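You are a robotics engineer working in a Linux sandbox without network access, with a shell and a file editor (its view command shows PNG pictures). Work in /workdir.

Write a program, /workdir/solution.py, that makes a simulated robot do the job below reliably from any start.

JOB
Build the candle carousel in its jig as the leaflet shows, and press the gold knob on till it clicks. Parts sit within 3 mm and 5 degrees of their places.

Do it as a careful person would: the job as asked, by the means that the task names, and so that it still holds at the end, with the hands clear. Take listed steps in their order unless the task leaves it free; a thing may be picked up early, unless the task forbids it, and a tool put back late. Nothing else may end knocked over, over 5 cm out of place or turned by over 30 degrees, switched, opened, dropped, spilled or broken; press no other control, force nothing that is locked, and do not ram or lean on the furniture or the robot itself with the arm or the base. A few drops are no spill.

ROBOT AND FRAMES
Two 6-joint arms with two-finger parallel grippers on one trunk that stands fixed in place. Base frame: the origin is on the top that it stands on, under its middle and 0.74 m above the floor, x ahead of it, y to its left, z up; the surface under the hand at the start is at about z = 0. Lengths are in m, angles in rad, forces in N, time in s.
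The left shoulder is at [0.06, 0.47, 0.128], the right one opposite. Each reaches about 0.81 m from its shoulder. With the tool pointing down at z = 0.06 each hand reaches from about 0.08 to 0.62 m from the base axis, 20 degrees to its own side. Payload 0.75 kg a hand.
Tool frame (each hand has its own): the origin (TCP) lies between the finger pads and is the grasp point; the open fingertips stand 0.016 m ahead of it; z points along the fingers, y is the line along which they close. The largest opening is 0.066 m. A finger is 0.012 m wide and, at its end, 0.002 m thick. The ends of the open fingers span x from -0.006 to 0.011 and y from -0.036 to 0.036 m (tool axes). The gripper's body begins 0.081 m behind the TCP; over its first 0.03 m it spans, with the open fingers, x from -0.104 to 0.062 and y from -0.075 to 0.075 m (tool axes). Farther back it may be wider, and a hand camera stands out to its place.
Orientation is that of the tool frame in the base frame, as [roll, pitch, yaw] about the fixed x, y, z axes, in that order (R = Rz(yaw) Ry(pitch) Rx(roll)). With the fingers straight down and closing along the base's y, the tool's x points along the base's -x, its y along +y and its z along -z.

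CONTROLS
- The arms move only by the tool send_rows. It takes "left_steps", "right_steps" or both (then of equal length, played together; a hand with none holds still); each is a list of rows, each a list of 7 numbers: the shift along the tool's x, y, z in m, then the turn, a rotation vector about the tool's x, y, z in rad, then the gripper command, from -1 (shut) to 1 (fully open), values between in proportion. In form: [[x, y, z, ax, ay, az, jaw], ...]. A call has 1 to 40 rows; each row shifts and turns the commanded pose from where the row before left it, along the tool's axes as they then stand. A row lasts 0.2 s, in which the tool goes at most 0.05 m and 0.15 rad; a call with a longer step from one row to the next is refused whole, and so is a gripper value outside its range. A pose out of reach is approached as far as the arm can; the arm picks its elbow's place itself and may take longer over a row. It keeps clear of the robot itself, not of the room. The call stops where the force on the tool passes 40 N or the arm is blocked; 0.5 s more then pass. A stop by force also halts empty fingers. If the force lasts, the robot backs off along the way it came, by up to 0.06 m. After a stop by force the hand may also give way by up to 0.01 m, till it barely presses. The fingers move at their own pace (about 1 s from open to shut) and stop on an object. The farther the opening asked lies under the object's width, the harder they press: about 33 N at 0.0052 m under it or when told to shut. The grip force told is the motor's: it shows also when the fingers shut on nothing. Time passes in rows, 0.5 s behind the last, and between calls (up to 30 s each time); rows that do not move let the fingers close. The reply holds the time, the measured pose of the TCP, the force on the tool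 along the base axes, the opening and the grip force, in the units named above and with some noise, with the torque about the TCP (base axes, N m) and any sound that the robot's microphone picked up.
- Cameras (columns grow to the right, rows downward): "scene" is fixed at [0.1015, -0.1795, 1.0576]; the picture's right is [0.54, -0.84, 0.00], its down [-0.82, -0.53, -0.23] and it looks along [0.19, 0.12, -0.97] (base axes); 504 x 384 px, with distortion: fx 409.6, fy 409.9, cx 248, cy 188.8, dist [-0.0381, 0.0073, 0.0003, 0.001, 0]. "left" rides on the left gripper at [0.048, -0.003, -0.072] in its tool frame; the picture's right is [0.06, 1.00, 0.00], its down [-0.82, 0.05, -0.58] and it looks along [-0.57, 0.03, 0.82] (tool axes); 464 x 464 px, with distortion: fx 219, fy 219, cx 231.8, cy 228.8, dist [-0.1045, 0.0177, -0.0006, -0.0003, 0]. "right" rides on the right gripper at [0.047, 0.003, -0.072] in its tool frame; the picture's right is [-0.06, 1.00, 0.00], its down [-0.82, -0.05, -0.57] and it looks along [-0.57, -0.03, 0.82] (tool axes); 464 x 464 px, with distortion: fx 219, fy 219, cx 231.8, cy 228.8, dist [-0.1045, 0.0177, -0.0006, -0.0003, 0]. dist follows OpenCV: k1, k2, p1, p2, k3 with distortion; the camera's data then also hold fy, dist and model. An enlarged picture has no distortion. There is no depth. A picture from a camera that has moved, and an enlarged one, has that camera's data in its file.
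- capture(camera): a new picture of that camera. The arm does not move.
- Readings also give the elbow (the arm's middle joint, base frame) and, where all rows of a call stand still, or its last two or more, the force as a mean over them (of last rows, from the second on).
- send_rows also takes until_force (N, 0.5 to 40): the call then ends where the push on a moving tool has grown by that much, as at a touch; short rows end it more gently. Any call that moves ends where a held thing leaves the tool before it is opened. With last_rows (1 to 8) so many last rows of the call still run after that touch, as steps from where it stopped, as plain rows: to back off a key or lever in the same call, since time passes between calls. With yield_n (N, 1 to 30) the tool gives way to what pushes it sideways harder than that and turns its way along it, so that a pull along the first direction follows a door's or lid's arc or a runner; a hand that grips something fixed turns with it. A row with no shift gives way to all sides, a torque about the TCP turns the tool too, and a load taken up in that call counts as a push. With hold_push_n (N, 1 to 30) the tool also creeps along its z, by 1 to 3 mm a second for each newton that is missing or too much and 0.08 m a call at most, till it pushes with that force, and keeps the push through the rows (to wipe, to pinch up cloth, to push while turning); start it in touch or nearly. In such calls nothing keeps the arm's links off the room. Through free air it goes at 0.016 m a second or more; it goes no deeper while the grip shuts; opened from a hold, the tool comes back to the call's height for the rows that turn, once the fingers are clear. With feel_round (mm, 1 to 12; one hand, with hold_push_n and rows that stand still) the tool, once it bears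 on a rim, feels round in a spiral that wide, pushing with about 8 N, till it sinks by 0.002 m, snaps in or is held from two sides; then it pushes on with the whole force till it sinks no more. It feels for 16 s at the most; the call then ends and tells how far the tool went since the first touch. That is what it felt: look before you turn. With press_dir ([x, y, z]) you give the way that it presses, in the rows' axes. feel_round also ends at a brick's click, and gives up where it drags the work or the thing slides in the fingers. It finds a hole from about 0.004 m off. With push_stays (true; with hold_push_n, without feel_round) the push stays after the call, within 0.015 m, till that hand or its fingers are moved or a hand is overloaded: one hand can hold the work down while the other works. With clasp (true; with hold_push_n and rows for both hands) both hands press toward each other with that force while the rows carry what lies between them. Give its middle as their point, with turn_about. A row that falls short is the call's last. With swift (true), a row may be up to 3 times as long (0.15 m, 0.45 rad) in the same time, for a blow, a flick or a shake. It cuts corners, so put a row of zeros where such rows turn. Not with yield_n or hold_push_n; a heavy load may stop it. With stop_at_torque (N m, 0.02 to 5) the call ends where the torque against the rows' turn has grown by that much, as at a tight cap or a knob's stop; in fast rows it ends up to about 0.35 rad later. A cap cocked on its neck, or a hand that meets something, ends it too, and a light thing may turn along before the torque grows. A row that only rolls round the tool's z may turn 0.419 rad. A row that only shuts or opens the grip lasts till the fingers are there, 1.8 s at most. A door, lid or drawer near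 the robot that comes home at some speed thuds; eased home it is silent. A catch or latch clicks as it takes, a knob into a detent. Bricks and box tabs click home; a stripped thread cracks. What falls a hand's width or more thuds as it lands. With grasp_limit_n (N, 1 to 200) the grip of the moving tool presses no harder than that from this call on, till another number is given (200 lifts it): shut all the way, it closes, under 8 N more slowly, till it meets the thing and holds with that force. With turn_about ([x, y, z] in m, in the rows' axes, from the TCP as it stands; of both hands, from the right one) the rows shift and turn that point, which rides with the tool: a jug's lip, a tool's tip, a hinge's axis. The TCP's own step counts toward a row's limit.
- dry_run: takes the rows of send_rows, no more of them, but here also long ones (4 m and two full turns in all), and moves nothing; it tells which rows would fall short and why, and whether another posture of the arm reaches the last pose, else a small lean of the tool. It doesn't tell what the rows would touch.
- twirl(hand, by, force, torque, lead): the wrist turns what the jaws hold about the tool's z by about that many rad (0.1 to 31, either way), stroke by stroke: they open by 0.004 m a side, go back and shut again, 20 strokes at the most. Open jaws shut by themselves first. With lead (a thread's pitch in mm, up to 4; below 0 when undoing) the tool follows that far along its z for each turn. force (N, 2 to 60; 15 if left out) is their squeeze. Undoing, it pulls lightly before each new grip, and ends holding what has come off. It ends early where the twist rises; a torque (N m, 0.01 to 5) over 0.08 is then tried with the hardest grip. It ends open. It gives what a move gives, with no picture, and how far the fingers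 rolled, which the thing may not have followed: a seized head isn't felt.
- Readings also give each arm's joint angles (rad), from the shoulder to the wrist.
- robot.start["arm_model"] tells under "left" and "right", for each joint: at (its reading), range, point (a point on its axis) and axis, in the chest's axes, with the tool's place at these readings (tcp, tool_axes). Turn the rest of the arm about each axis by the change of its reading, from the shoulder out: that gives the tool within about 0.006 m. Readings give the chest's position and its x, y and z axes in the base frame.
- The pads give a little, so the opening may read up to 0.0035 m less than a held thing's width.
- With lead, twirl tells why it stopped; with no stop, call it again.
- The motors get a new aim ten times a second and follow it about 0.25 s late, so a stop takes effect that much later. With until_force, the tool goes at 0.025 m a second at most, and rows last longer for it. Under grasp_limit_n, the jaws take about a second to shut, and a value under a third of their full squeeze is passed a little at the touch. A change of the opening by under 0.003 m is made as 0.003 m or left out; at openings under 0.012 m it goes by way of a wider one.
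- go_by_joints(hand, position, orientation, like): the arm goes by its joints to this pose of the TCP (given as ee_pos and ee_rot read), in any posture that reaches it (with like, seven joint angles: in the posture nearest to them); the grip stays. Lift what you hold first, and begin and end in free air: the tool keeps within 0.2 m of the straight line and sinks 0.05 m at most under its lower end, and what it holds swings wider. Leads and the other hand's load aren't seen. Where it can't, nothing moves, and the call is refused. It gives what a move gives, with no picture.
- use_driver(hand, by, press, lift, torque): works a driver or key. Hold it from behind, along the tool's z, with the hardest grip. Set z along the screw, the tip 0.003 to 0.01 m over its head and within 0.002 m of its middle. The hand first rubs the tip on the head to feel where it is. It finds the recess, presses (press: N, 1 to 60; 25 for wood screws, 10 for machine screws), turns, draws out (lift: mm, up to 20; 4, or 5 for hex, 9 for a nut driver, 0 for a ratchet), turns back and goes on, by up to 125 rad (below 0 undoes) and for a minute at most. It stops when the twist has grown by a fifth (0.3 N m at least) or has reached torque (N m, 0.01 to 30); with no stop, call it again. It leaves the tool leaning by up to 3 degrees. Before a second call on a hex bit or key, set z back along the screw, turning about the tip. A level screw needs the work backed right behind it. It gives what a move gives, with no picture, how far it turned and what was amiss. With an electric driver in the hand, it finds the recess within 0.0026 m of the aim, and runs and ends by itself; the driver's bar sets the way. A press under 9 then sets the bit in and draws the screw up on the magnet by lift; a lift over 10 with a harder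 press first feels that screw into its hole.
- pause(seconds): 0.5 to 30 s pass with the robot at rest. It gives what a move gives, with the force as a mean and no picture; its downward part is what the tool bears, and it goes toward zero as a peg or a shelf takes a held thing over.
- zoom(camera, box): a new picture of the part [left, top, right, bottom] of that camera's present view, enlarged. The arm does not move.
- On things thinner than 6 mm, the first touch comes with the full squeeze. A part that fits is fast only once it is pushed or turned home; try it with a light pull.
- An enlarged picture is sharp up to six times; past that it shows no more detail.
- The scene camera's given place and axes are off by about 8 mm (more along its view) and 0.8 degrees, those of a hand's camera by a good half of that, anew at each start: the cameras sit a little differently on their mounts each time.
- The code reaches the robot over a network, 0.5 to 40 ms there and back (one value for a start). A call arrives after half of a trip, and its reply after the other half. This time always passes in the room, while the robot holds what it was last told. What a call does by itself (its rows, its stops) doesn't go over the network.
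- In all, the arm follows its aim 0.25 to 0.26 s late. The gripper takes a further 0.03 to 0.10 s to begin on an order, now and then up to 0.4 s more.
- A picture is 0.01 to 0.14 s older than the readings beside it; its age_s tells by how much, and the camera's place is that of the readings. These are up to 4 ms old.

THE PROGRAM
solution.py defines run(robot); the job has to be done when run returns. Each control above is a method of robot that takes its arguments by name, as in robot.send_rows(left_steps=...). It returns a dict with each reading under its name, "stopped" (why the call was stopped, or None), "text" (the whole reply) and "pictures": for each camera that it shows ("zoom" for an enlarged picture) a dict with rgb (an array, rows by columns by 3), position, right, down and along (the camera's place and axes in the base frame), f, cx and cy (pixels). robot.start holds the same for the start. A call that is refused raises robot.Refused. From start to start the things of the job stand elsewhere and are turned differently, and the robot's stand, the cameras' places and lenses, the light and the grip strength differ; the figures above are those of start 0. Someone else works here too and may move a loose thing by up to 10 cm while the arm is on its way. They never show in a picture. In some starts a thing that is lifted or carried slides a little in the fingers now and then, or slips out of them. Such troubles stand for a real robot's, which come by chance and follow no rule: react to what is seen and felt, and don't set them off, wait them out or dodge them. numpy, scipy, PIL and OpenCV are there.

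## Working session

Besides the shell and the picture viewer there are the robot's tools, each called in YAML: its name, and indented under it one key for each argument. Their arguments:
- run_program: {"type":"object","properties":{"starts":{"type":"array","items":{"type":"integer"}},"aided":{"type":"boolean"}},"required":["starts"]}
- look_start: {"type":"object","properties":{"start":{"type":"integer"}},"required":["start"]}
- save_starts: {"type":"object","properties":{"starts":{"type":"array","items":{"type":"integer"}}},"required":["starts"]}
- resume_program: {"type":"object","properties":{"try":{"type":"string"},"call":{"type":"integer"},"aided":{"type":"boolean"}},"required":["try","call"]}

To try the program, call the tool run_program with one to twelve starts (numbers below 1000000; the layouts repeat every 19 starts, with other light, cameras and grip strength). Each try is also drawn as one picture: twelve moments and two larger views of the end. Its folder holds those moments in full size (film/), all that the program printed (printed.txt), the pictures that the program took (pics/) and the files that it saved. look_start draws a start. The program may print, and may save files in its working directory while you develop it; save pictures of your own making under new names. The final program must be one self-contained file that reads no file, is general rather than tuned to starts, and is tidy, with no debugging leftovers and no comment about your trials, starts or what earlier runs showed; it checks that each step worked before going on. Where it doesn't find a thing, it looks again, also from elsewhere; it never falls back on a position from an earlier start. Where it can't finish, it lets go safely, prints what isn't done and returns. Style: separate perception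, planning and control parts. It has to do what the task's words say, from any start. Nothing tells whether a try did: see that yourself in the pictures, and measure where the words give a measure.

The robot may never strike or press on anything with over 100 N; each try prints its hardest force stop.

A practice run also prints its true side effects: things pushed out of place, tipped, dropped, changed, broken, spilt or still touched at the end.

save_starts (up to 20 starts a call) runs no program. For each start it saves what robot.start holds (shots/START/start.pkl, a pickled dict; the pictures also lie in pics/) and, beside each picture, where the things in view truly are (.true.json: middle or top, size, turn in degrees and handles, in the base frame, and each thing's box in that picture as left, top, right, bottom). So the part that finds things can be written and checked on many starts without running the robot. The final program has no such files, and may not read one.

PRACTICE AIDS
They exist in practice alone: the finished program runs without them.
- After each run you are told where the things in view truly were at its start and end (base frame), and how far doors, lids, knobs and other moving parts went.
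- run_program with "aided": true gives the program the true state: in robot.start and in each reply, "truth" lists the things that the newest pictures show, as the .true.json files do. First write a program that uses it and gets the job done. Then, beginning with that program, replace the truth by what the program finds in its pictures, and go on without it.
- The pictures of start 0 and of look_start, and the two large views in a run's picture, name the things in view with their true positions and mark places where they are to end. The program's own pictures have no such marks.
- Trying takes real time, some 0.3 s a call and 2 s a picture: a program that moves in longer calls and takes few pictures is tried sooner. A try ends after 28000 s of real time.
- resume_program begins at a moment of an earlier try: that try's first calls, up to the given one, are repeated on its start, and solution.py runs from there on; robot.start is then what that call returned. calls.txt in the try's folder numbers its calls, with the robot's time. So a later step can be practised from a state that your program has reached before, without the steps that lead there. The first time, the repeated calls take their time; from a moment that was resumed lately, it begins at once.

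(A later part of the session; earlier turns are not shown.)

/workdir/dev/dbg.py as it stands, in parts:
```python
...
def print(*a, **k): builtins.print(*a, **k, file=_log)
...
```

```bash
cd /workdir; sed -n '/^gripped 6.8/,/put_away/p' runs/036_start70/log.txt | cut -c1-200 | head -60; sed -n 158,200p runs/036_start70/calls.txt | tr '\n' ';'; ls runs/036_start70/pics | sed -n 1,400p | tr '\n' ' ' | cut -c1-100
```

```text
gripped 6.8 t=269 call 156
  fit 36 fitting: turntable 0.64 [ 0.11 -0.83  1.31 -0.02 -0.15 -0.52]
watch 0.64 d=1.6 [ 94.2  165.95  29.12] w=6.8 fz=-3.7  t=270 call 159
  fit 37 fitting: turntable 0.07 [ 0.55  1.71 -2.22 -0.09  0.66  0.19]; lens 0.22 [-0.06  0.35 -0.12  0.16  0.06  0.21]; lens 0.23 [-0.68  0.43 -0.41  0.05  0.01 -0.01]; base 0.84
  fit 38 fitting: turntable 0.12 [ 1.58  2.58 -3.77  0.74 -1.02  0.03]; lens 0.34 [-0.41  0.86 -0.74  0.15 -0.08  0.05]; lens 0.39 [-0.53  0.35  0.16  0.14 -0.02 -0.07]; base 0.65
  fit 39 fitting: turntable 0.12 [ 1.38  1.1   0.31  0.38 -0.53 -0.06]; lens 0.33 [-0.46  0.9  -0.85  0.16 -0.11  0.02]; lens 0.39 [-0.53  0.33  0.14  0.14 -0.02 -0.07]; base 0.66
  fit 40 fitting: turntable 0.17 [-5.78 -0.05 -4.62  1.01 -1.18 -0.74]; lens 0.36 [-0.37  0.82 -0.5   0.11 -0.05  0.13]; lens 0.59 [-0.81  0.05  0.18  0.17 -0.03 -0.02]; base 0.70
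  fit 41 fitting: turntable 0.12 [-1.33  1.52 -0.35 -0.36  1.4  -1.1 ]; lens 0.29 [-0.16  0.64 -0.47  0.14 -0.01  0.16]; lens 0.58 [-0.83  0.04  0.13  0.16 -0.04 -0.02]; base 0.70
  fit 42 fitting: turntable 0.18 [-2.51  1.14  1.35  1.33 -1.39 -0.32]; lens 0.40 [-0.22  0.71 -0.5   0.14 -0.02  0.14]; lens 0.49 [-0.77  0.28  0.6   0.21 -0.04 -0.06]; base 0.67
  fit 43 fitting: turntable 0.08 [-0.07  1.47 -2.79  0.63 -0.52  0.01]; lens 0.25 [-0.87  0.48 -0.52 -0.05 -0.11 -0.01]; lens 0.25 [-1.15  0.21 -1.93  0.41  0.28 -0.  ]; base 0.84
  fit 44 fitting: turntable 0.10 [ 2.69  2.61 -1.73  0.76 -1.13 -0.05]; lens 0.32 [-0.47  0.25 -0.46  0.   -0.04  0.01]; lens 0.33 [-0.41  0.49 -1.9   0.41  0.27 -0.17]; base 0.62
  fit 45 fitting: turntable 0.10 [ 1.25  0.96 -0.47  0.43 -0.72 -0.22]; lens 0.32 [-0.87  0.12 -0.78  0.05 -0.15 -0.  ]; lens 0.33 [-0.25  0.49 -1.91  0.4   0.28 -0.18]; base 0.63
  fit 46 fitting: turntable 0.14 [-3.35  0.83  1.59 -0.01  0.81 -0.71]; lens 0.34 [-0.55  0.47 -0.39 -0.05 -0.04  0.01]; lens 0.48 [-1.16  0.32 -1.5   0.47  0.2  -0.09]; base 0.66
  fit 47 fitting: turntable 0.14 [-3.34  0.8   1.94  1.17 -1.   -0.53]; lens 0.36 [-0.41  0.54 -0.27 -0.07 -0.    0.  ]; lens 0.46 [-1.18  0.33 -1.5   0.48  0.2  -0.09]; base 0.66
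  fit 48 fitting: turntable 0.17 [-3.69  0.31  0.72  1.05 -0.81 -0.47]; lens 0.38 [-0.35  0.32 -0.3  -0.03  0.    0.04]; lens 0.50 [-1.1   0.36 -1.37  0.49  0.21 -0.1 ]; base 0.66
!!!!! the turntable can't be made out in the fingers @ watch call 171
> back_out right t=306 call 173
  fit 49 fitting: turntable 0.15 [ 2.76  2.36 -3.82  0.79 -0.72  0.2 ]
  fit 50 fitting: turntable 0.27 [-0.12  0.61 -0.65  0.17  0.16 -0.05]
  fit 51 fitting: turntable 0.28 [-1.71 -0.79  0.32  0.9  -1.57  0.01]
  fit 52 fitting: turntable 0.28 [-1.86 -0.12  0.02  0.77 -0.67 -0.11]
  fit 53 fitting: turntable 0.32 [-2.12 -0.03  0.47  1.74 -2.2  -0.2 ]
  fit 54 fitting: turntable 0.33 [-0.43  1.37  2.02  0.69 -0.13 -0.32]
  fit 55 fitting: turntable 0.13 [ 2.23  1.72 -0.3  -0.38  0.92  0.14]
  fit 56 fitting: turntable 0.30 [ 0.98  1.62 -0.69 -0.27  1.2  -0.09]
  fit 57 fitting: turntable 0.30 [ 0.45  1.48 -0.33  0.52 -0.21 -0.08]
  fit 58 fitting: turntable 0.27 [-2.16  0.26  0.07  1.12 -0.96 -0.28]
  fit 59 fitting: turntable 0.33 [-0.43  0.66  0.02  0.35  0.   -0.11]
  fit 60 fitting: turntable 0.31 [-1.19  0.96  1.57  1.01 -0.66 -0.35]
!!!!! the turntable can't be made out in the fingers @ watch call 178
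Mishap: the turntable can't be made out in the fingers.
> clear right t=307 call 178
> back_out right t=313 call 180
  fit 61 fitting: turntable 0.14 [ 2.5   2.1  -1.16  1.08 -1.35  0.12]
  fit 62 fitting: turntable 0.20 [ 0.09 -0.55 -0.39 -0.5   0.36 -0.19]
  fit 63 fitting: turntable 0.21 [ 0.08 -0.54  0.08 -0.15  0.01 -0.04]
  fit 64 fitting: turntable 0.28 [-2.16  0.12  0.02  0.91 -0.59 -0.29]
  fit 65 fitting: turntable 0.35 [-2.34 -1.01  1.75  2.17 -3.44 -0.05]
  fit 66 fitting: turntable 0.27 [-2.5   0.11 -1.16  1.53 -1.56 -0.33]
  fit 67 fitting: turntable 0.13 [ 3.37  2.57 -1.13 -0.4   1.2  -0.02]
  fit 68 fitting: turntable 0.21 [-0.25 -0.5   0.18 -0.21  0.11 -0.23]
  fit 69 fitting: turntable 0.22 [ 0.26 -0.66 -0.21 -0.26 -0.07 -0.08]
  fit 70 fitting: turntable 0.31 [-0.23  1.68  1.67  0.87 -0.22 -0.38]
  fit 71 fitting: turntable 0.29 [-0.2   1.64  1.85  0.67  0.03 -0.41]
  fit 72 fitting: turntable 0.35 [-3.81 -0.36 -0.89  2.25 -2.57 -0.37]
slid 80.8 [ 78.51   2.17 -18.85  -0.45  31.14   0.75]
watch 0.35 d=80.8 [ 266.52 -117.41   68.57] w=3.9 fz=-4.1  t=314 call 185
  fit 73 fitting: turntable 0.38 [-0.97  1.12  0.55  0.43  0.06 -0.25]
  fit 74 fitting: turntable 0.46 [-0.63  0.48  2.43  1.3  -1.81 -0.06]
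  fit 75 fitting: turntable 0.50 [-1.51 -0.15 -0.06  0.94 -1.15 -0.06]
  fit 76 fitting: turntable 0.39 [-2.15 -0.04 -0.54  1.12 -1.65 -0.13]
  fit 77 fitting: turntable 0.40 [-2.91 -0.19 -0.17  1.04 -1.38 -0.23]
  fit 78 fitting: turntable 0.36 [-1.49  0.43 -1.18  1.41 -2.14 -0.14]
  fit 79 fitting: turntable 0.41 [-1.    0.69  0.79  0.83 -0.76 -0.09]
  fit 80 fitting: turntable 0.28 [-3.01 -1.64  1.62  0.92 -1.66  0.02]
  fit 81 fitting: turntable 0.38 [-0.55  0.57  0.03  0.2   0.11 -0.06]
  fit 82 fitting: turntable 0.46 [ 0.2   1.52  0.32 -0.01  0.54 -0.19]
  fit 83 fitting: turntable 0.46 [ 0.42  1.89  0.2   0.23  0.23 -0.25]
  fit 84 fitting: turntable 0.36 [-1.21 -0.39  0.74  0.65 -1.19  0.01]
slid 27.8 [ -0.7   -0.75 -27.75   0.08   4.27  -0.39]
158 270.4 s capture;159 270.5 s zoom;160 275.3 s send_rows;161 280.0 s send_rows;162 280.0 s capture;163 280.1 s capture;164 280.1 s zoom;165 280.1 s zoom;166 280.1 s zoom;167 291.6 s capture;168 291.6 s capture;169 291.6 s zoom;170 291.6 s zoom;171 291.6 s zoom;172 305.2 s send_rows;173 306.4 s send_rows;174 307.3 s send_rows;175 307.3 s capture;176 307.3 s zoom;177 309.3 s capture;178 309.4 s zoom;179 311.8 s send_rows;180 312.9 s send_rows;181 313.8 s send_rows;182 313.8 s capture;183 313.9 s zoom;184 316.3 s capture;185 316.4 s zoom;186 321.3 s send_rows;187 321.3 s capture;188 321.3 s zoom;189 322.4 s capture;190 322.4 s zoom;191 324.5 s send_rows;192 325.6 s send_rows;193 331.5 s send_rows;194 340.1 s send_rows;195 341.4 s send_rows;196 344.1 s send_rows;197 345.1 s send_rows;198 345.8 s send_rows;199 346.9 s send_rows;200 349.1 s send_rows;000_left.json 000_left.png 000_right.json 000_right.png 000_scene.json 000_scene.png 008_left.json 0
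```

```bash
cd /workdir/runs/036_start70; ls pics | egrep "^(15[6-9]|1[6-9][0-9]|20[0-2])_.*png" | tr '\n' ' '; python3 - <<'E'
import cv2,glob,numpy as np
fs=[f for f in sorted(glob.glob('pics/*.png')) if 157<=int(f[5:].split('_')[0])<=190 and 'zoom' not in f]
print(fs)
ims=[cv2.putText(cv2.resize(cv2.imread(f),(400,400)),f[5:-4],(5,20),0,.6,(0,255,255),1) for f in fs][:8]
ims+= [cv2.resize(cv2.imread(f'fit{n:03d}.jpg')[:,:464],(400,400)) for n in (42,72,75,83)]
while len(ims)%4: ims.append(ims[0]*0)
cv2.imwrite('/tmp/v.png',np.vstack([np.hstack(ims[i:i+4]) for i in range(0,len(ims),4)]))
E
```

```text
157_right.png 158_zoom.png 160_right.png 161_zoom.png 168_right.png 169_zoom.png 171_right.png 172_zoom.png 174_right.png 175_zoom.png 178_right.png 179_zoom.png 185_right.png 186_zoom.png 189_right.png 190_left.png 191_zoom.png 192_zoom.png 193_zoom.png 194_right.png 196_left.png 197_zoom.png 198_zoom.png 199_zoom.png ['pics/157_right.png', 'pics/160_right.png', 'pics/168_right.png', 'pics/171_right.png', 'pics/174_right.png', 'pics/178_right.png', 'pics/185_right.png', 'pics/189_right.png', 'pics/190_left.png']
```

View /tmp/v.png

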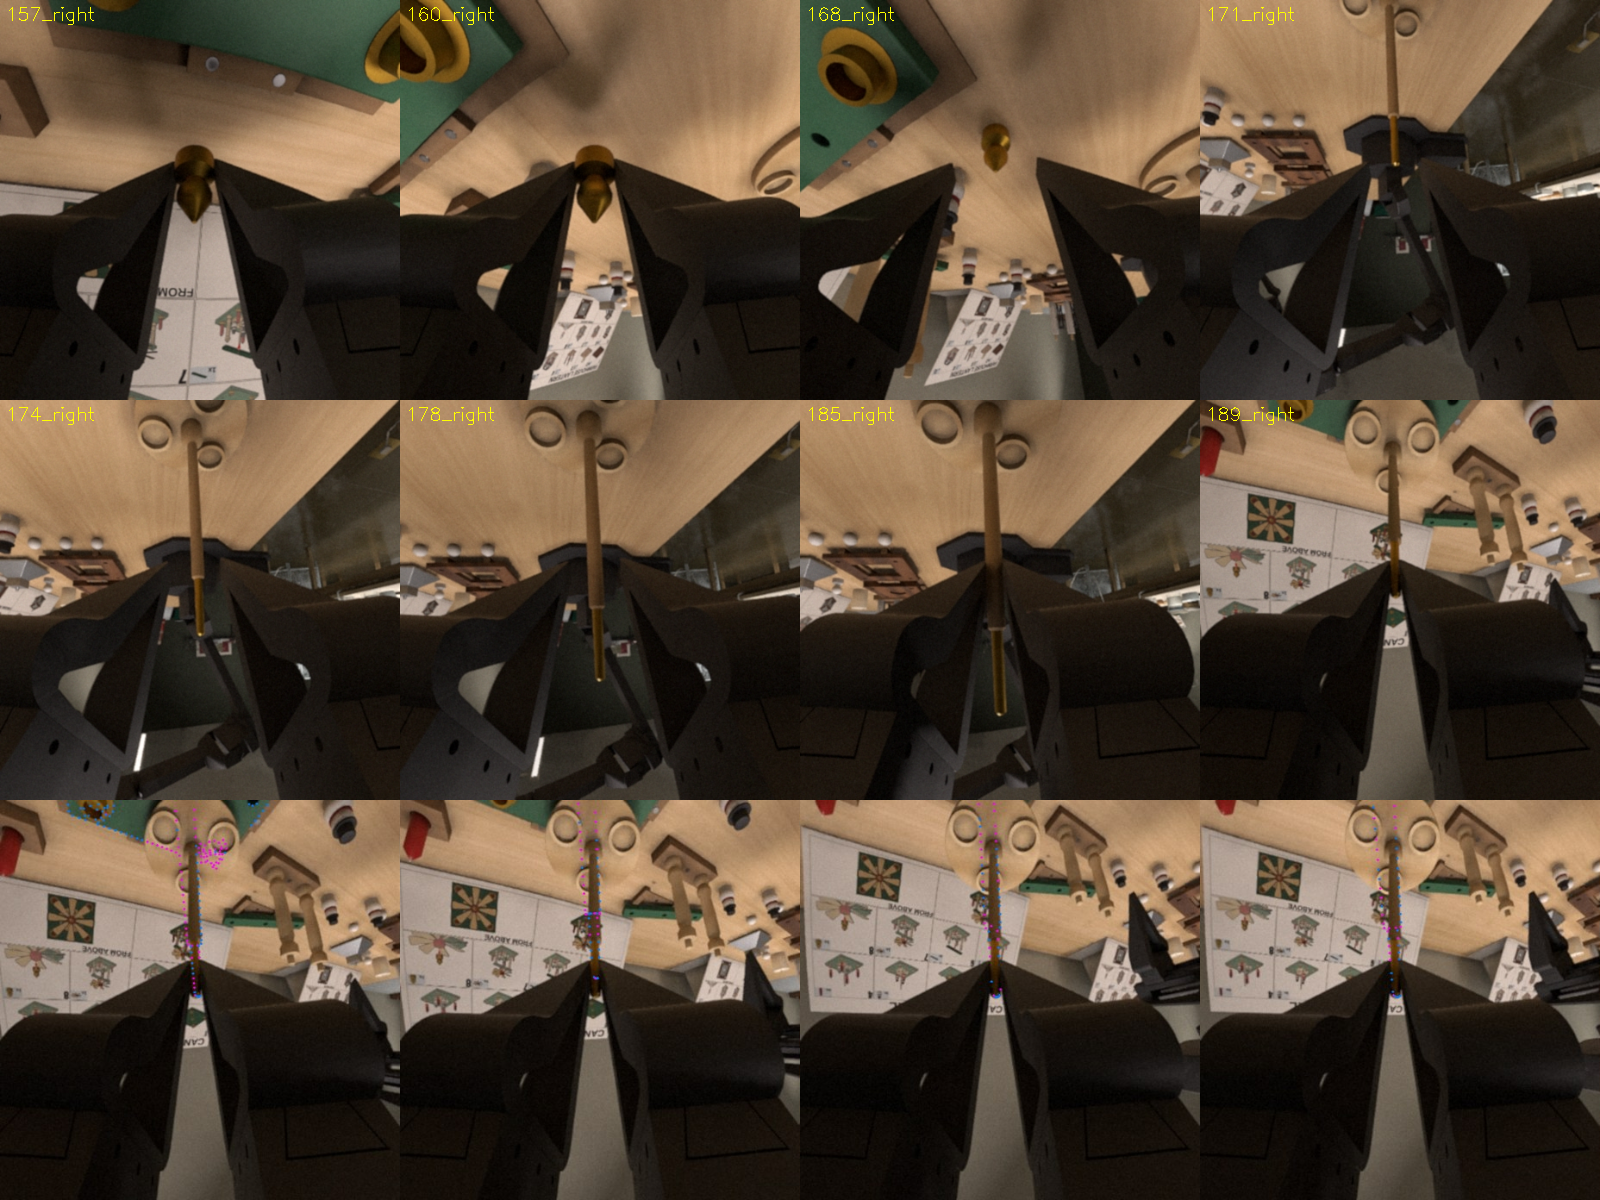

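```bash
cd /workdir; cat dev/rd.py dev/sim0.py | cut -c1-220; cat runs/036_start70/pics/189_right.json | cut -c1-600; cat src/g_hand.py
```

```text
from tools import *
globals().update(load())
LAY=pickle.load(open('/workdir/dev/layouts.pkl','rb'))
NAMES={"spindle turntable":(TURNTABLE,30),"snowman figure":(SNOWMAN,0),"taper candle":(CANDLE,0),"turned pillar":(PILLAR,0),"bridge bar":(BAR,0),"fan wheel":(FAN,0),"spindle knob":(KNOB,0)}
def rd(f):
    S=pickle.load(open(f,'rb')); V=[]; L={}
    for d in S['V']:
        d['pic']['rgb']=cv2.imdecode(d['pic']['rgb'],1)
        V.append(View(d['pic'],L.setdefault(d['pose'].tobytes(),Body([],d['pose'])),[Body({6:fingers(66),4:PALM,1:[FOREARM_BLOCK]}[n],p) for n,p in d['riders']]))
    n=len(V)//4; T=[]; base=Part(BASE,S['base']); off=base.point(0)-(.33,round((base.point(0)[1]-.02)/.05)*.05+.02,0)
    for t in LAY[int(f.split('start')[1].split('/')[0])%19]:
        if t['name'] in NAMES:
            kind,dy=NAMES[t['name']]; T.append(Part(kind,shifted(standing(*t['centre'][:2],t['foot_top_z'][0],(t['yaw']+dy)*DEG),off)))
    return S,base,V[:n],V[n:],T
if __name__=='__main__':
    S,base,W,Z,T=rd(sys.argv[1]); mont([v.rgb.astype(np.uint8)[...,::-1] for v in W],4)
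"""offline kinematic harness: python3 sim.py layouts..."""
from tools import *
import traceback
g=load(); globals().update(g)
LAY=pickle.load(open('/workdir/dev/layouts.pkl','rb'))
YB={0:-.13,11:-.13,18:-.13,4:-.18,15:-.18,7:-.08,13:-.08,2:-.03,6:-.03,12:-.03}
NAMES={"spindle turntable":(TURNTABLE,30),"snowman figure":(SNOWMAN,0),"taper candle":(CANDLE,0),"turned pillar":(PILLAR,0),"bridge bar":(BAR,0),"fan wheel":(FAN,0),"spindle knob":(KNOB,0)}
class Fake:
    class Refused(Exception): pass
    def __init__(s,n):
        s.start=pickle.load(open(f'/workdir/shots/{n}/start.pkl','rb')); s.P={k:pose_in(s.start,k) for k in SHOULDERS}; s.w={k:.066 for k in SHOULDERS}; s.t=0; s.wmin={k:0 for k in SHOULDERS}
    def reply(s):
        r={'stopped':None,'text':'click','t':s.t}
        for k,P in s.P.items(): r.update({k+'_ee_pos':P[:3,3],k+'_ee_rot':Rotation.from_matrix(P[:3,:3]).as_euler('xyz'),k+'_grip_width':s.w[k],k+'_ft_force':[0,0,0],k+'_joint angles':[0]*7})
        return r
    def send_rows(s,left_steps=(),right_steps=(),**o):
        for k,rows in(('left',left_steps),('right',right_steps)):
            for r in rows:
                if norm(r[:3])>.05 or norm(r[3:6])>.15: raise s.Refused(f'row {r}')
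                s.P[k]=s.P[k]@frame(turn(r[3:6]),r[:3]); s.w[k]=max((r[6]+1)*.033,s.wmin[k]); s.t+=.2
        s.t+=.5; return s.reply()
    def go_by_joints(s,hand,position,orientation,**o):
        s.P[hand]=frame(Rotation.from_euler('xyz',orientation).as_matrix(),position); return s.reply()
Hand.play=lambda s,j,w:np.zeros(np.shape(j))
def setup(n,seed=0):
    rng=np.random.default_rng(seed*100+n); robot=Fake(n); b=Bench(robot); yb=YB.get(n,.02)
    for h in b.hands: h.arm.assume(rng.normal(0,1,18)*Arm.DOUBT*.7)
    b.wake(); b.base=Part(BASE,standing(.33,yb,0,BASE_YAW)); b.things=[b.base]
    for t in LAY[n]:
        if t['name'] in NAMES:
            kind,dy=NAMES[t['name']]; b.things.append(Part(kind,standing(*t['centre'][:2],t['foot_top_z'][0],(t['yaw']+dy)*DEG)))
            if kind in(CANDLE,PILLAR): b.things.append(Part(RACK,standing(*t['centre'][:2],0,90*DEG)))
    if len(b.all(SNOWMAN))<3: b.things.append(Part(SNOWMAN,standing(.14,-.06)))
    lf=[t for t in LAY[n] if 'leaflet' in t['name']]
    b.things.append(Part(LEAFLET,standing(*(lf[0]['centre'][:2] if lf else(.679,yb)),0,0)))
    if seed:
        for p in b.things:
            if p.kind in(TURNTABLE,SNOWMAN,BAR,FAN,KNOB) and rng.random()<.5:
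                for _ in range(50):
                    q=standing(*(p.point(0)[:2]+rng.uniform(-.07,.07,2)),0,yaw_of(p.pose)+rng.normal(0,.3))
                    if q[0,3]>.08 and gaps(Bulk(post(p.kind.radius/MM*.85,0,30)),q[None],Bulk.of([(o.kind.bulk,o.pose) for o in b.things if o is not p]+[(POLE,frame())]+[(TURRET,h.arm.root) for h in b.hands]))[0,0]>.02: 
    b.surveyed=True
    return robot,b
BASE_YAW=0.
COMPLIANCE[:]=0
{"position": [0.2537, -0.121, 0.2321], "right": [-0.4857, 0.8738, 0.0224], "down": [0.1605, 0.064, 0.985], "along": [0.8592, 0.482, -0.1714], "f": 219.0, "cx": 231.8, "cy": 228.8, "fy": 219.0, "dist": [-0.1045, 0.0177, -0.0006, -0.0003, 0], "model": "radial", "age_s": 0.096}
# ======================================================================================
# Control
# ======================================================================================

FULL_OPENING = 66 * MM
COMPLIANCE = np.array([3, 2.85, 3.2, 6, 7, 7]) * 1e-3    # of the joints, in rad for a N m


class Trouble(Exception):
    """A step didn't go as meant."""


def pose_in(reply, side):
    return frame(Rotation.from_euler("xyz", reply[side + "_ee_rot"]).as_matrix(), reply[side + "_ee_pos"])


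def lens_in(picture):
    axes = np.c_[picture["right"], picture["down"], picture["along"]]
    return frame(Rotation.from_matrix(axes).as_matrix(), picture["position"])


class Link:
    """The robot, with its latest readings."""

    def __init__(self, robot):
        self.robot, self.reply, self.heard = robot, robot.start, ""

    def call(self, name, **arguments):
        try:
            reply = getattr(self.robot, name)(**arguments)
        except self.robot.Refused as refusal:
            raise Trouble(f"{name} was refused: {refusal}") from refusal
        self.heard += str(reply.get("heard") or "")
        if "left_ee_pos" in reply:
            self.reply = reply
        return reply

    def snapped(self):
        return "snap" in self.heard or "click" in self.heard

    def picture(self, camera, box=None):
        reply = self.call("capture", camera=camera) if box is None else self.call("zoom", camera=camera, box=box)
        return next(iter(reply["pictures"].values()))


class Hand:
    """Moves one arm by its joint angles. A joint hangs off its command by its load and trails
    it by its friction; both are allowed for, and what is left over is learnt on the way."""

    def __init__(self, link, side):
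        self.link, self.side = link, side
        self.as_read = Arm(side)
        self.arm = Arm(side, inverse(pose_in(link.reply, side)) @ lens_in(link.reply["pictures"][side]))
        self.aim, self.aim_known = pose_in(link.reply, side), False
        self.asked_opening = FULL_OPENING
        self.learnt = np.zeros((2, 6))
        self.held, self.in_hand = None, None

    @property
    def joints(self):
        return self.as_read.joints(pose_in(self.link.reply, self.side))

    @property
    def command(self):
        return self.as_read.joints(self.aim)

    @property
    def tool(self):
        return self.arm.tool(self.joints)

    @property
    def opening(self):
        return self.link.reply[self.side + "_grip_width"]

    @property
    def force(self):
        return np.array(self.link.reply[self.side + "_ft_force"])

    @property
    def empty(self):
        return self.opening < 1.5 * MM

    def play(self, joints, way):
        """By how much the joints' readings lie above their commands when they go that way (+1, -1, 0)."""
        torque = weight_torques(joints)
        friction = np.array([3.3, 3.5, 8.5, 3.5, 4, 3]) + np.abs(torque) * (0, 1.7, 0, 0, 0, 0)
        usual = torque * COMPLIANCE - way * friction * 1e-3
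        return usual + self.learnt[0] + way * self.learnt[1]

    def send(self, commands, **options):
        """Plays commanded joint angles, one set a row. The robot takes rows to 0.1 mm and
        1 mrad, so each row makes up for what the one before lost."""
        rows = []
        for pose in self.as_read.tool(np.array(commands)):
            twist = twist_between(self.aim, pose)
            for left in range(int(max(norm(twist[:3]) / 0.048, norm(twist[3:]) / 0.145)) + 1, 0, -1):
                step = twist_between(frame(), inverse(self.aim) @ pose) / left
                shift, spin = step[:3].round(4), step[3:].round(3)
                self.aim = self.aim @ frame(turn(spin), shift)
                rows.append(np.r_[shift, spin, min(2 * self.asked_opening / FULL_OPENING - 1, 1)].tolist())
        for start in range(0, len(rows), 40):
            reply = self.link.call("send_rows", **{self.side + "_steps": rows[start:start + 40]}, **options)
            if reply["stopped"]:
                self.aim, self.aim_known = self.as_read.tool(self.joints - self.play(self.joints, 0)), False
                raise Trouble(f"the {self.side} arm was stopped: {reply['stopped']}")

    def follow(self, path, learn=False):
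        """Goes through joint angles, one set a row."""
        path = np.vstack([self.joints, path])
        ways = np.clip(np.diff(path, axis=0) / 0.0003, -1, 1)
        self.send(path[1:] - self.play(path[1:], ways))
        if learn:
            sure = (np.abs(ways[-1]) == 1) & (ways[-1] * (path[-1] - path[max(-4, -len(path))]) > 0.006)
            self.learnt += 0.15 * sure * np.clip(self.joints - path[-1], -0.008, 0.008) * (np.ones(6), ways[-1])

    def travel(self, corners):
        """Goes along a path in joint space, slowing down at each corner."""
        path = []
        for start, end in zip(corners, corners[1:]):
            tools = self.arm.tool(np.linspace(start, end, 21))
            twists = twist_between(tools[:-1], tools[1:])
            count = int(20 * max(norm(twists[:, :3]).max() / 0.028, norm(twists[:, 3:]).max() / 0.095)) + 3
            pace = np.minimum(np.minimum(np.arange(count) + 0.7, np.arange(count)[::-1] + 0.4), 1.8)
            path += list(start + np.outer(pace.cumsum() / pace.sum(), end - start))
        self.follow(path, learn=True)

    def line(self, goal, step=0.01, learn=False):
        path = self.arm.straight(self.tool, goal, step)
        if slack(path).min() < -0.12:
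            raise Trouble(f"the {self.side} arm doesn't reach")
        self.follow(path, learn)

    def relax(self):
        """Takes the load off the joints, so that friction alone holds them where they are."""
        self.send([self.joints - self.play(self.joints, 0)])

    def jump(self, joints):
        """Goes by the robot's own joint motion, which also makes the commanded pose known."""
        pose = self.as_read.tool(joints - self.play(joints, 0))
        place, angles = pose[:3, 3].round(4), Rotation.from_matrix(pose[:3, :3]).as_euler("xyz").round(3)
        self.link.call("go_by_joints", hand=self.side, position=place.tolist(), orientation=angles.tolist(),
                       like=list(self.link.reply[self.side + "_joint angles"]))
        self.aim, self.aim_known = frame(Rotation.from_euler("xyz", angles).as_matrix(), place), True

    def grip(self, opening):
        self.asked_opening = opening
        self.send([self.command])

    def view(self, lens, around=None, radius=None):
        """A picture; if a place is given, an enlarged one that shows the radius around it."""
        box = None
        if around is not None:
            wide = View(self.link.robot.start["pictures"][self.side], lens)
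            middle, depth = wide.project(around)
            half = np.clip(radius / max(depth, 0.02) * wide.focal[0], wide.size[0] / 12 + 1, wide.size[0] / 2 - 1)
            middle = np.clip(middle, half, wide.size - half)
            box = [int(value) for value in np.r_[middle - half, middle + half]]
        return View(self.link.picture(self.side, box), lens, [self.fingers()])

    def holds(self):
        """Whether the hand still has what it took; the fingers are given time to shut on nothing."""
        if self.held:
            with contextlib.suppress(Trouble):
                self.grip(0.0)
                self.send([self.command] * 3)
            if self.empty:
                self.held = None
        return self.held is not None

    def shows(self, joints, points):
        """For postures and points: whether the camera has the point in sight, clear of the open fingers."""
        view, tools = View(self.link.robot.start["pictures"][self.side], Body([], self.arm.mount)), self.arm.tool(joints)
        hidden = grown(painted(view, [Body(fingers(FULL_OPENING / MM) + PALM, frame())]) >= 0, 4)
        pixels, depth = view.project((points - tools[:, None, :3, 3]) @ tools[:, :3, :3])
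        return view.inside(pixels, 25) & (depth > 0) & (sample(hidden.astype(np.float32), pixels) == 0)

    def lens(self):
        return Body([], self.arm.lens(self.joints))

    def fingers(self):
        return Body(fingers(round(self.opening / MM * 4) / 4), self.tool)

    def bodies(self):
        """What the arm hides from other cameras."""
        fore, tool = self.arm.links(self.joints)
        return [self.fingers(), Body(PALM, tool), Body([FOREARM_BLOCK], fore)]

    def bulk(self, opening=None):
        """The hand with what it holds, in the tool frame."""
        pieces = [(hand_bulk(round((opening or self.opening) / MM)), np.eye(4))]
        return Bulk.of(pieces + ([(self.held.kind.load, self.in_hand)] if self.held else []))


class Approach:
    """Brings a tool to goals along one direction. After the same run-up every joint trails its
    command alike, so what one run missed by is made up for in the next."""

    def __init__(self, hand, goal, run_up):
        self.hand, self.along, end = hand, unit(run_up), hand.arm.joints(goal)
        back = hand.arm.joints(shifted(goal, run_up)) - end
        self.way = np.where(back > 0, -1, 1)
        self.back = -self.way * np.maximum(np.abs(back), 0.005)
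        self.trail, self.runs, self.unloaded, self.beyond = hand.play(end, self.way), 0, hand.force, 0.0

    def run(self, goal):
        """Goes to the start of the run-up, and from there to the goal; tells whether it got there."""
        hand, end, self.beyond = self.hand, self.hand.arm.joints(goal), 0.0
        if slack(end) < -0.15:
            raise Trouble(f"the {hand.side} arm doesn't reach")
        lead = hand.arm.straight(hand.tool, hand.arm.tool(end + self.back), 8 * MM)
        lead -= self.trail + hand.play(end, -self.way) - hand.play(end, self.way)
        hand.send([*lead, lead[-1], *(end + np.outer(np.linspace(1, 0, 6), self.back) - self.trail)])
        if self.runs and self.short_of(goal) > 3.5 * MM and self.load() > 4:
            return False
        self.runs, self.unloaded = self.runs + 1, hand.force
        self.trail += (hand.joints - hand.command - self.trail) * max(1 / self.runs, 0.5)
        return True

    def short_of(self, goal):
        return (self.hand.tool[:3, 3] - goal[:3, 3]) @ self.along

    def load(self):
        """How much harder than at the end of the last free run the tool is pushed back."""
        return (self.hand.force - self.unloaded) @ self.along

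    def go_on(self, goal):
        """Goes farther the same way, a stretch at a time, till the tool is at the goal or meets something."""
        hand = self.hand
        path = hand.arm.straight(*(shifted(pose, -self.beyond * self.along) for pose in (hand.tool, goal)), 2.5 * MM)
        for first in range(0, len(path), 4):
            hand.send(path[first:first + 4] - self.trail)
            if self.load() > 6 and self.short_of(hand.arm.tool(path[first:first + 4][-1])) > self.beyond + 1.5 * MM:
                return
        for _ in range(3):
            if self.short_of(goal) < 0.6 * MM or self.load() > 3.5:
                break
            self.beyond = min(self.beyond + min(self.short_of(goal), 2.5 * MM), 7.5 * MM)
            hand.send([hand.arm.joints(shifted(goal, -self.beyond * self.along)) - self.trail] * 2)

    def push(self, goal, newtons):
        """Strains the joints so that they push that much harder, and steers the pads back
        toward the line that runs through the goal."""
        hand, pad = self.hand, apply(self.hand.tool, PAD)
        aside = apply(goal, PAD) - pad
        aside -= (aside @ self.along) * self.along
        step = newtons * COMPLIANCE * (-self.along @ hand.arm.slopes(hand.joints, pad))
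        step += hand.arm.joints(shifted(hand.tool, 0.7 * aside / max(norm(aside) / (2 * MM), 1))) - hand.joints
        hand.send(hand.command + np.outer((0.5, 1, 1), step))

    def miss(self, goal, points):
        """How far, across the approach, points of the tool frame are from where the goal has them."""
        return norm(np.cross(apply(self.hand.tool, points) - apply(goal, points), self.along)).max()

    def settle(self, goal, points, tolerance, tries=5):
        """Repeats the run till the points are near enough; stops if the way is barred or the grip changes."""
        opening = self.hand.opening
        for _ in range(tries):
            if not self.run(goal) or abs(self.hand.opening - opening) > MM or self.miss(goal, points) < tolerance:
                break
```

```bash
cd /workdir; cat src/h_bench.py
```

```text
# ======================================================================================
# The bench: what stands where, and how the hands get about and look at it
# ======================================================================================

LENS_DOUBT = doubt(1.2, 0.3)
MIDDLE = np.array([0.33, 0.0, 0.0])
BASE_CORNERS = np.array([(x, y, BASE_TOP) for x, y in CUP_PLACES]) * MM


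class Bench:
    def __init__(self, robot):
        self.link = Link(robot)
        self.hands = [Hand(self.link, side) for side in SHOULDERS]
        self.calibration = Calibration({hand.side: hand.arm for hand in self.hands})
        self.base, self.things, self.calibrated, self.surveyed = None, [Part(FAR_END, frame())], False, False
        self.bare = np.zeros(table_grid(PITCH).shape[:2], bool)    # where the table is known to be bare

    def other(self, hand):
        return self.hands[hand is self.hands[0]]

    def all(self, kind):
        return [thing for thing in self.things if thing.kind is kind]

    def seated(self, kind):
        return [part for part in self.all(kind) if part.seat]

    def parts(self):
        return [thing for thing in self.things if thing.kind in KIT]

    def loose(self, kind):
        return [part for part in self.all(kind) if not part.seat]

    def strays(self):
        """The loose parts that can't wait for their turn: those on the base and those that room was made for."""
        onto = inverse(self.base.pose)
        strays = [part for part in self.parts()
                  if not part.seat and (part.hemmed_in or np.abs(apply(onto, part.marks)[:, :2]).max(1).min() < 0.09)]
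        return sorted(strays, key=lambda part: -part.middle[2])

    def bears(self, part):
        return any(part in other.seat.carriers for other in self.parts() if other.seat)

    def without(self, things):
        """The bench as it would be with those things gone."""
        bench = copy.copy(self)
        bench.things = [thing for thing in self.things if thing not in things]
        return bench

    def reseat(self):
        """Lets the snowmen follow the turntable, which spins freely."""
        for part in self.seated(SNOWMAN):
            part.pose = part.seat.pose_for(SNOWMAN, part.pose)

    def fixtures(self):
        """The room taken up by what doesn't move."""
        return Bulk.of([(POLE, frame()), *((TURRET, hand.arm.root) for hand in self.hands),
                        *((thing.kind.bulk, thing.pose) for thing in self.all(LEAFLET))])

    def room(self, hand, bulk=None, without=(), other_arm=True):
        """The room for one hand, among all things but those left out."""
        other = self.other(hand)
        pieces = [(BOUNDS, frame()), (POLE, frame()), (TURRET, other.arm.root)]
        pieces += [(thing.kind.bulk, thing.pose) for thing in self.things if thing not in (*without, hand.held)]
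        if other_arm:
            fore, tool = other.arm.links(other.joints)
            pieces += [(other.bulk(), tool), (FOREARM_BULK, fore)]
        tall = not self.surveyed or any(part is not hand.held for part in self.loose(TURNTABLE))
        return Room(hand.arm, bulk or hand.bulk(), Bulk.of(pieces), 0.205 if tall else 0.085)

    def route(self, hand, joints):
        """A clear path for a hand as things stand; or None."""
        if not hand.aim_known:
            hand.jump(hand.joints)
        room = self.room(hand)
        alone = self.room(hand, other_arm=False).gaps(joints[None])[0, 0]
        return room.route(hand.joints, joints) if room.gaps(joints[None])[0, 0] >= min(alone, 0.03) else None

    def go(self, hand, joints):
        """Takes a hand to a posture by a clear path; the other hand makes way if it has to."""
        if norm((joints - hand.joints) * LEVERS) < 0.01:
            return
        corners, other = self.route(hand, joints), self.other(hand)
        if corners is None and norm((other.joints - other.arm.parked()) * LEVERS) > 0.03:
            self.park(other)
            corners = self.route(hand, joints)
        if corners is None:
            raise Trouble(f"no clear way for the {hand.side} arm")
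        hand.travel(corners)

    def park(self, hand):
        if norm((hand.joints - hand.arm.parked()) * LEVERS) > 0.03:
            corners = self.route(hand, hand.arm.parked())
            if corners is None:
                raise Trouble(f"no clear way back for the {hand.side} arm")
            hand.travel(corners)

    def view(self, hand, lens, around=None, radius=None):
        view = hand.view(lens, around, radius)
        view.riders += self.other(hand).bodies()
        return view

    def viewpoints(self, hand, target, distances, slopes, merit, gap=0.025):
        """Clear postures for a look at the target, those with the most merit first."""
        joints = viewpoints(hand.arm, target, distances, slopes)
        room = self.room(hand, other_arm=self.other(hand).held is not None)
        joints = joints[(room.gaps(joints) > (gap, room.floor - 0.02)).all(1)]
        return joints[np.argsort(-merit(joints))] if len(joints) else joints

    def visibility(self, hand, joints, points):
        """For postures and points: whether the hand's camera shows the point with nothing known in the way."""
        scene = [thing for thing in self.things if not any(thing is each.held for each in self.hands)]
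        if self.other(hand).held:
            scene += self.other(hand).bodies()
        seen, eyes = hand.shows(joints, points), hand.arm.lens(joints)[:, :3, 3]
        for point, column in zip(points, seen.T):
            if column.any():
                column[column] = cast(scene, point, unit(eyes[column] - point))[0] > norm(eyes[column] - point)
        return seen

    def clearing(self):
        """For the table's grid: how far around each place the table is bare."""
        return cv2.distanceTransform(self.bare.astype(np.uint8), cv2.DIST_L2, 5) * np.float32(PITCH)

    def vacate(self, part):
        """Notes that a part has left its place, which is bare now unless a rack or a rest stands there."""
        if part.kind not in (CANDLE, PILLAR, BAR):
            self.bare |= norm((table_grid(PITCH) - part.middle)[..., :2]) < part.kind.radius + 0.02

    def free_spots(self, kind, lean, margin=8 * MM):
        """Places with room for a part that leans so, and with a margin of bare table; those between the arms first."""
        places = np.c_[DICE.uniform(0.14, 0.52, 900), DICE.uniform(-0.4, 0.4, 900), np.zeros(900)]
        poses = frames(about(2, DICE.uniform(-np.pi, np.pi, 900)), places) @ kind.tipped(lean)
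        poses = poses[gaps(kind.load, poses, self.room(self.hands[0], other_arm=False).with_turret)[:, 0] > 0.025]
        outline = kind.load.balls[:, :3] @ np.swapaxes(poses[:, :3, :3], 1, 2) + poses[:, None, :3, 3]
        poses = poses[sample(self.clearing(), (outline[..., :2] - np.min(TABLE, 1)) / PITCH).min(1) >= margin]
        return [Spot(pose) for pose in poses[np.argsort(norm(poses[:, :3, 3] - (0.25, 0, 0)))]]

    def wake(self):
        """Lifts the hands from wherever they stand and parks them."""
        for hand in self.hands:
            inward = unit((SHOULDERS[hand.side] - hand.tool[:3, 3]) * (1, 1, 0))
            hand.send(hand.arm.straight(hand.tool, shifted(hand.tool, 0.07 * (UP + inward)), 0.02))
            hand.jump(hand.arm.parked())

    def meet_base(self, hand):
        """Looks for the base with a hand whose errors aren't known yet."""
        self.calibration.base_sights[hand.side] = []
        aims = [MIDDLE + (0, y, 0) for y in (0, -0.25, 0.25)] + [MIDDLE - (0.15, 0, 0)] * 2
        for aim in [self.base.point(0)] + aims if self.base else aims:
            for _ in range(4):
                self.go(hand, self.fresh_viewpoint(hand, aim, (0.33, 0.45), (45, 75)))
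                view = self.view(hand, hand.lens())
                if (aim := green_patch(view)) is None:
                    break
                base = fit_base(view, aim)
                if base.support > 0.55 and hand.shows(hand.joints[None], apply(base.pose, BASE_CORNERS)).all():
                    if self.base is None:
                        self.base = Part(BASE, base.pose)
                        self.things.append(self.base)
                        self.calibration.place = np.r_[base.pose[:2, 3], yaw_of(base.pose)]
                    apart = yaw_of(self.base.pose) - yaw_of(base.pose)
                    base.pose = base.pose @ standing(0, 0, 0, apart - wrap(apart, np.pi / 2))
                    return self.learn(hand, view.lens, base)
        raise Trouble("the base wasn't found")

    def fresh_viewpoint(self, hand, target, distances, slopes):
        """A viewpoint for a base at the target, in a posture unlike those that it was seen from."""
        known = np.array([sight[0] for sight in self.calibration.base_sights[hand.side]] + [hand.joints])

        def merit(joints):
            novelty = norm((joints[:, None] - known) * (1, 1, 1, 0.8, 1, 0.5)).min(1)
            return (np.minimum(novelty, 0.9) - 3 * norm(hand.arm.tool(joints)[:, :3, 3] - target)
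                    + 0.8 * hand.shows(joints, target + 1.3 * BASE_CORNERS).mean(1))

        for more in (0, 0.15, 0.3):
            for joints in self.viewpoints(hand, target, (distances[0], distances[1] + more),
                                          (slopes[0] - 60 * more, slopes[1]), merit):
                return joints
        raise Trouble(f"the {hand.side} hand finds no viewpoint")

    def learn(self, hand, lens, base):
        self.calibration.saw_base(hand.side, hand.joints, lens, base.pose)
        self.calibration.solve()
        self.base.pose = self.calibration.base

    def study_fingers(self, hand, wide):
        """Finds how the camera sits on the hand from where it shows the fingertips."""
        grip, lens = hand.fingers(), hand.lens()
        wide.lens, wide.riders = lens, []
        doubts = {lens: doubt(6, 0.6)}
        fit([wide], [grip], doubts, (24, 18, 12, 8, 5), [grip])
        close = hand.view(lens, apply(grip.pose, (0, 0, 0.008)), hand.opening / 2 + 0.02)
        close.riders = []
        fit([wide, close], [grip], doubts, (6, 4, 3, 2), [grip])
        if grip.support > 0.55:
            self.calibration.saw_fingers(hand.side, lens, grip.pose)

    def study_base(self, hand):
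        """Looks at the base from a new posture. Tells how much better it would fit the pictures
        turned by a quarter, which moves only the holes for the pillars."""
        self.go(hand, self.fresh_viewpoint(hand, self.base.point(0), (0.28, 0.42), (35, 88)))
        lens = hand.lens()
        views = [self.view(hand, lens)]
        fit(views, self.things, {lens: doubt(8, 2)}, (16, 10, 6, 4), [self.base])
        views.append(self.view(hand, lens, self.base.point(0.02), 0.125))
        fit(views, self.things, {lens: doubt(8, 2)}, (5, 3, 2, 2), [self.base])
        poses = [self.base.pose @ standing(0, 0, 0, yaw) for yaw in (0, np.pi / 2)]
        as_is, turned = (likelihoods(views, Part(BASE, pose), pose[None], [], 1.0, most=2000)[0] for pose in poses)
        if self.base.support > 0.55:
            self.learn(hand, lens, self.base)
        elif len(self.calibration.base_sights[hand.side]) < 3:
            self.meet_base(hand)
            return 0.0
        if len(self.calibration.finger_sights[hand.side]) < 3:
            self.study_fingers(hand, views[0])
        return turned - as_is

    def calibrate(self):
        """Has each hand look at the base, and at its own fingers, in several postures."""
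        for_turning = 0.0
        self.wake()
        for hand in self.hands:
            self.meet_base(hand)
            for opening in (0.066, 0.02, 0.04) * 6:
                hand.asked_opening = opening if len(self.calibration.finger_sights[hand.side]) < 3 else FULL_OPENING
                for_turning += self.study_base(hand)
                if len(self.calibration.base_sights[hand.side]) >= 7:
                    break
            else:
                raise Trouble(f"the {hand.side} hand's camera doesn't show the base well")
            hand.asked_opening = FULL_OPENING
            self.park(hand)
        self.calibration.solve()
        self.base.pose = self.calibration.base @ standing(0, 0, 0, np.pi / 2 * (for_turning > 0))
        self.calibrated = True
```

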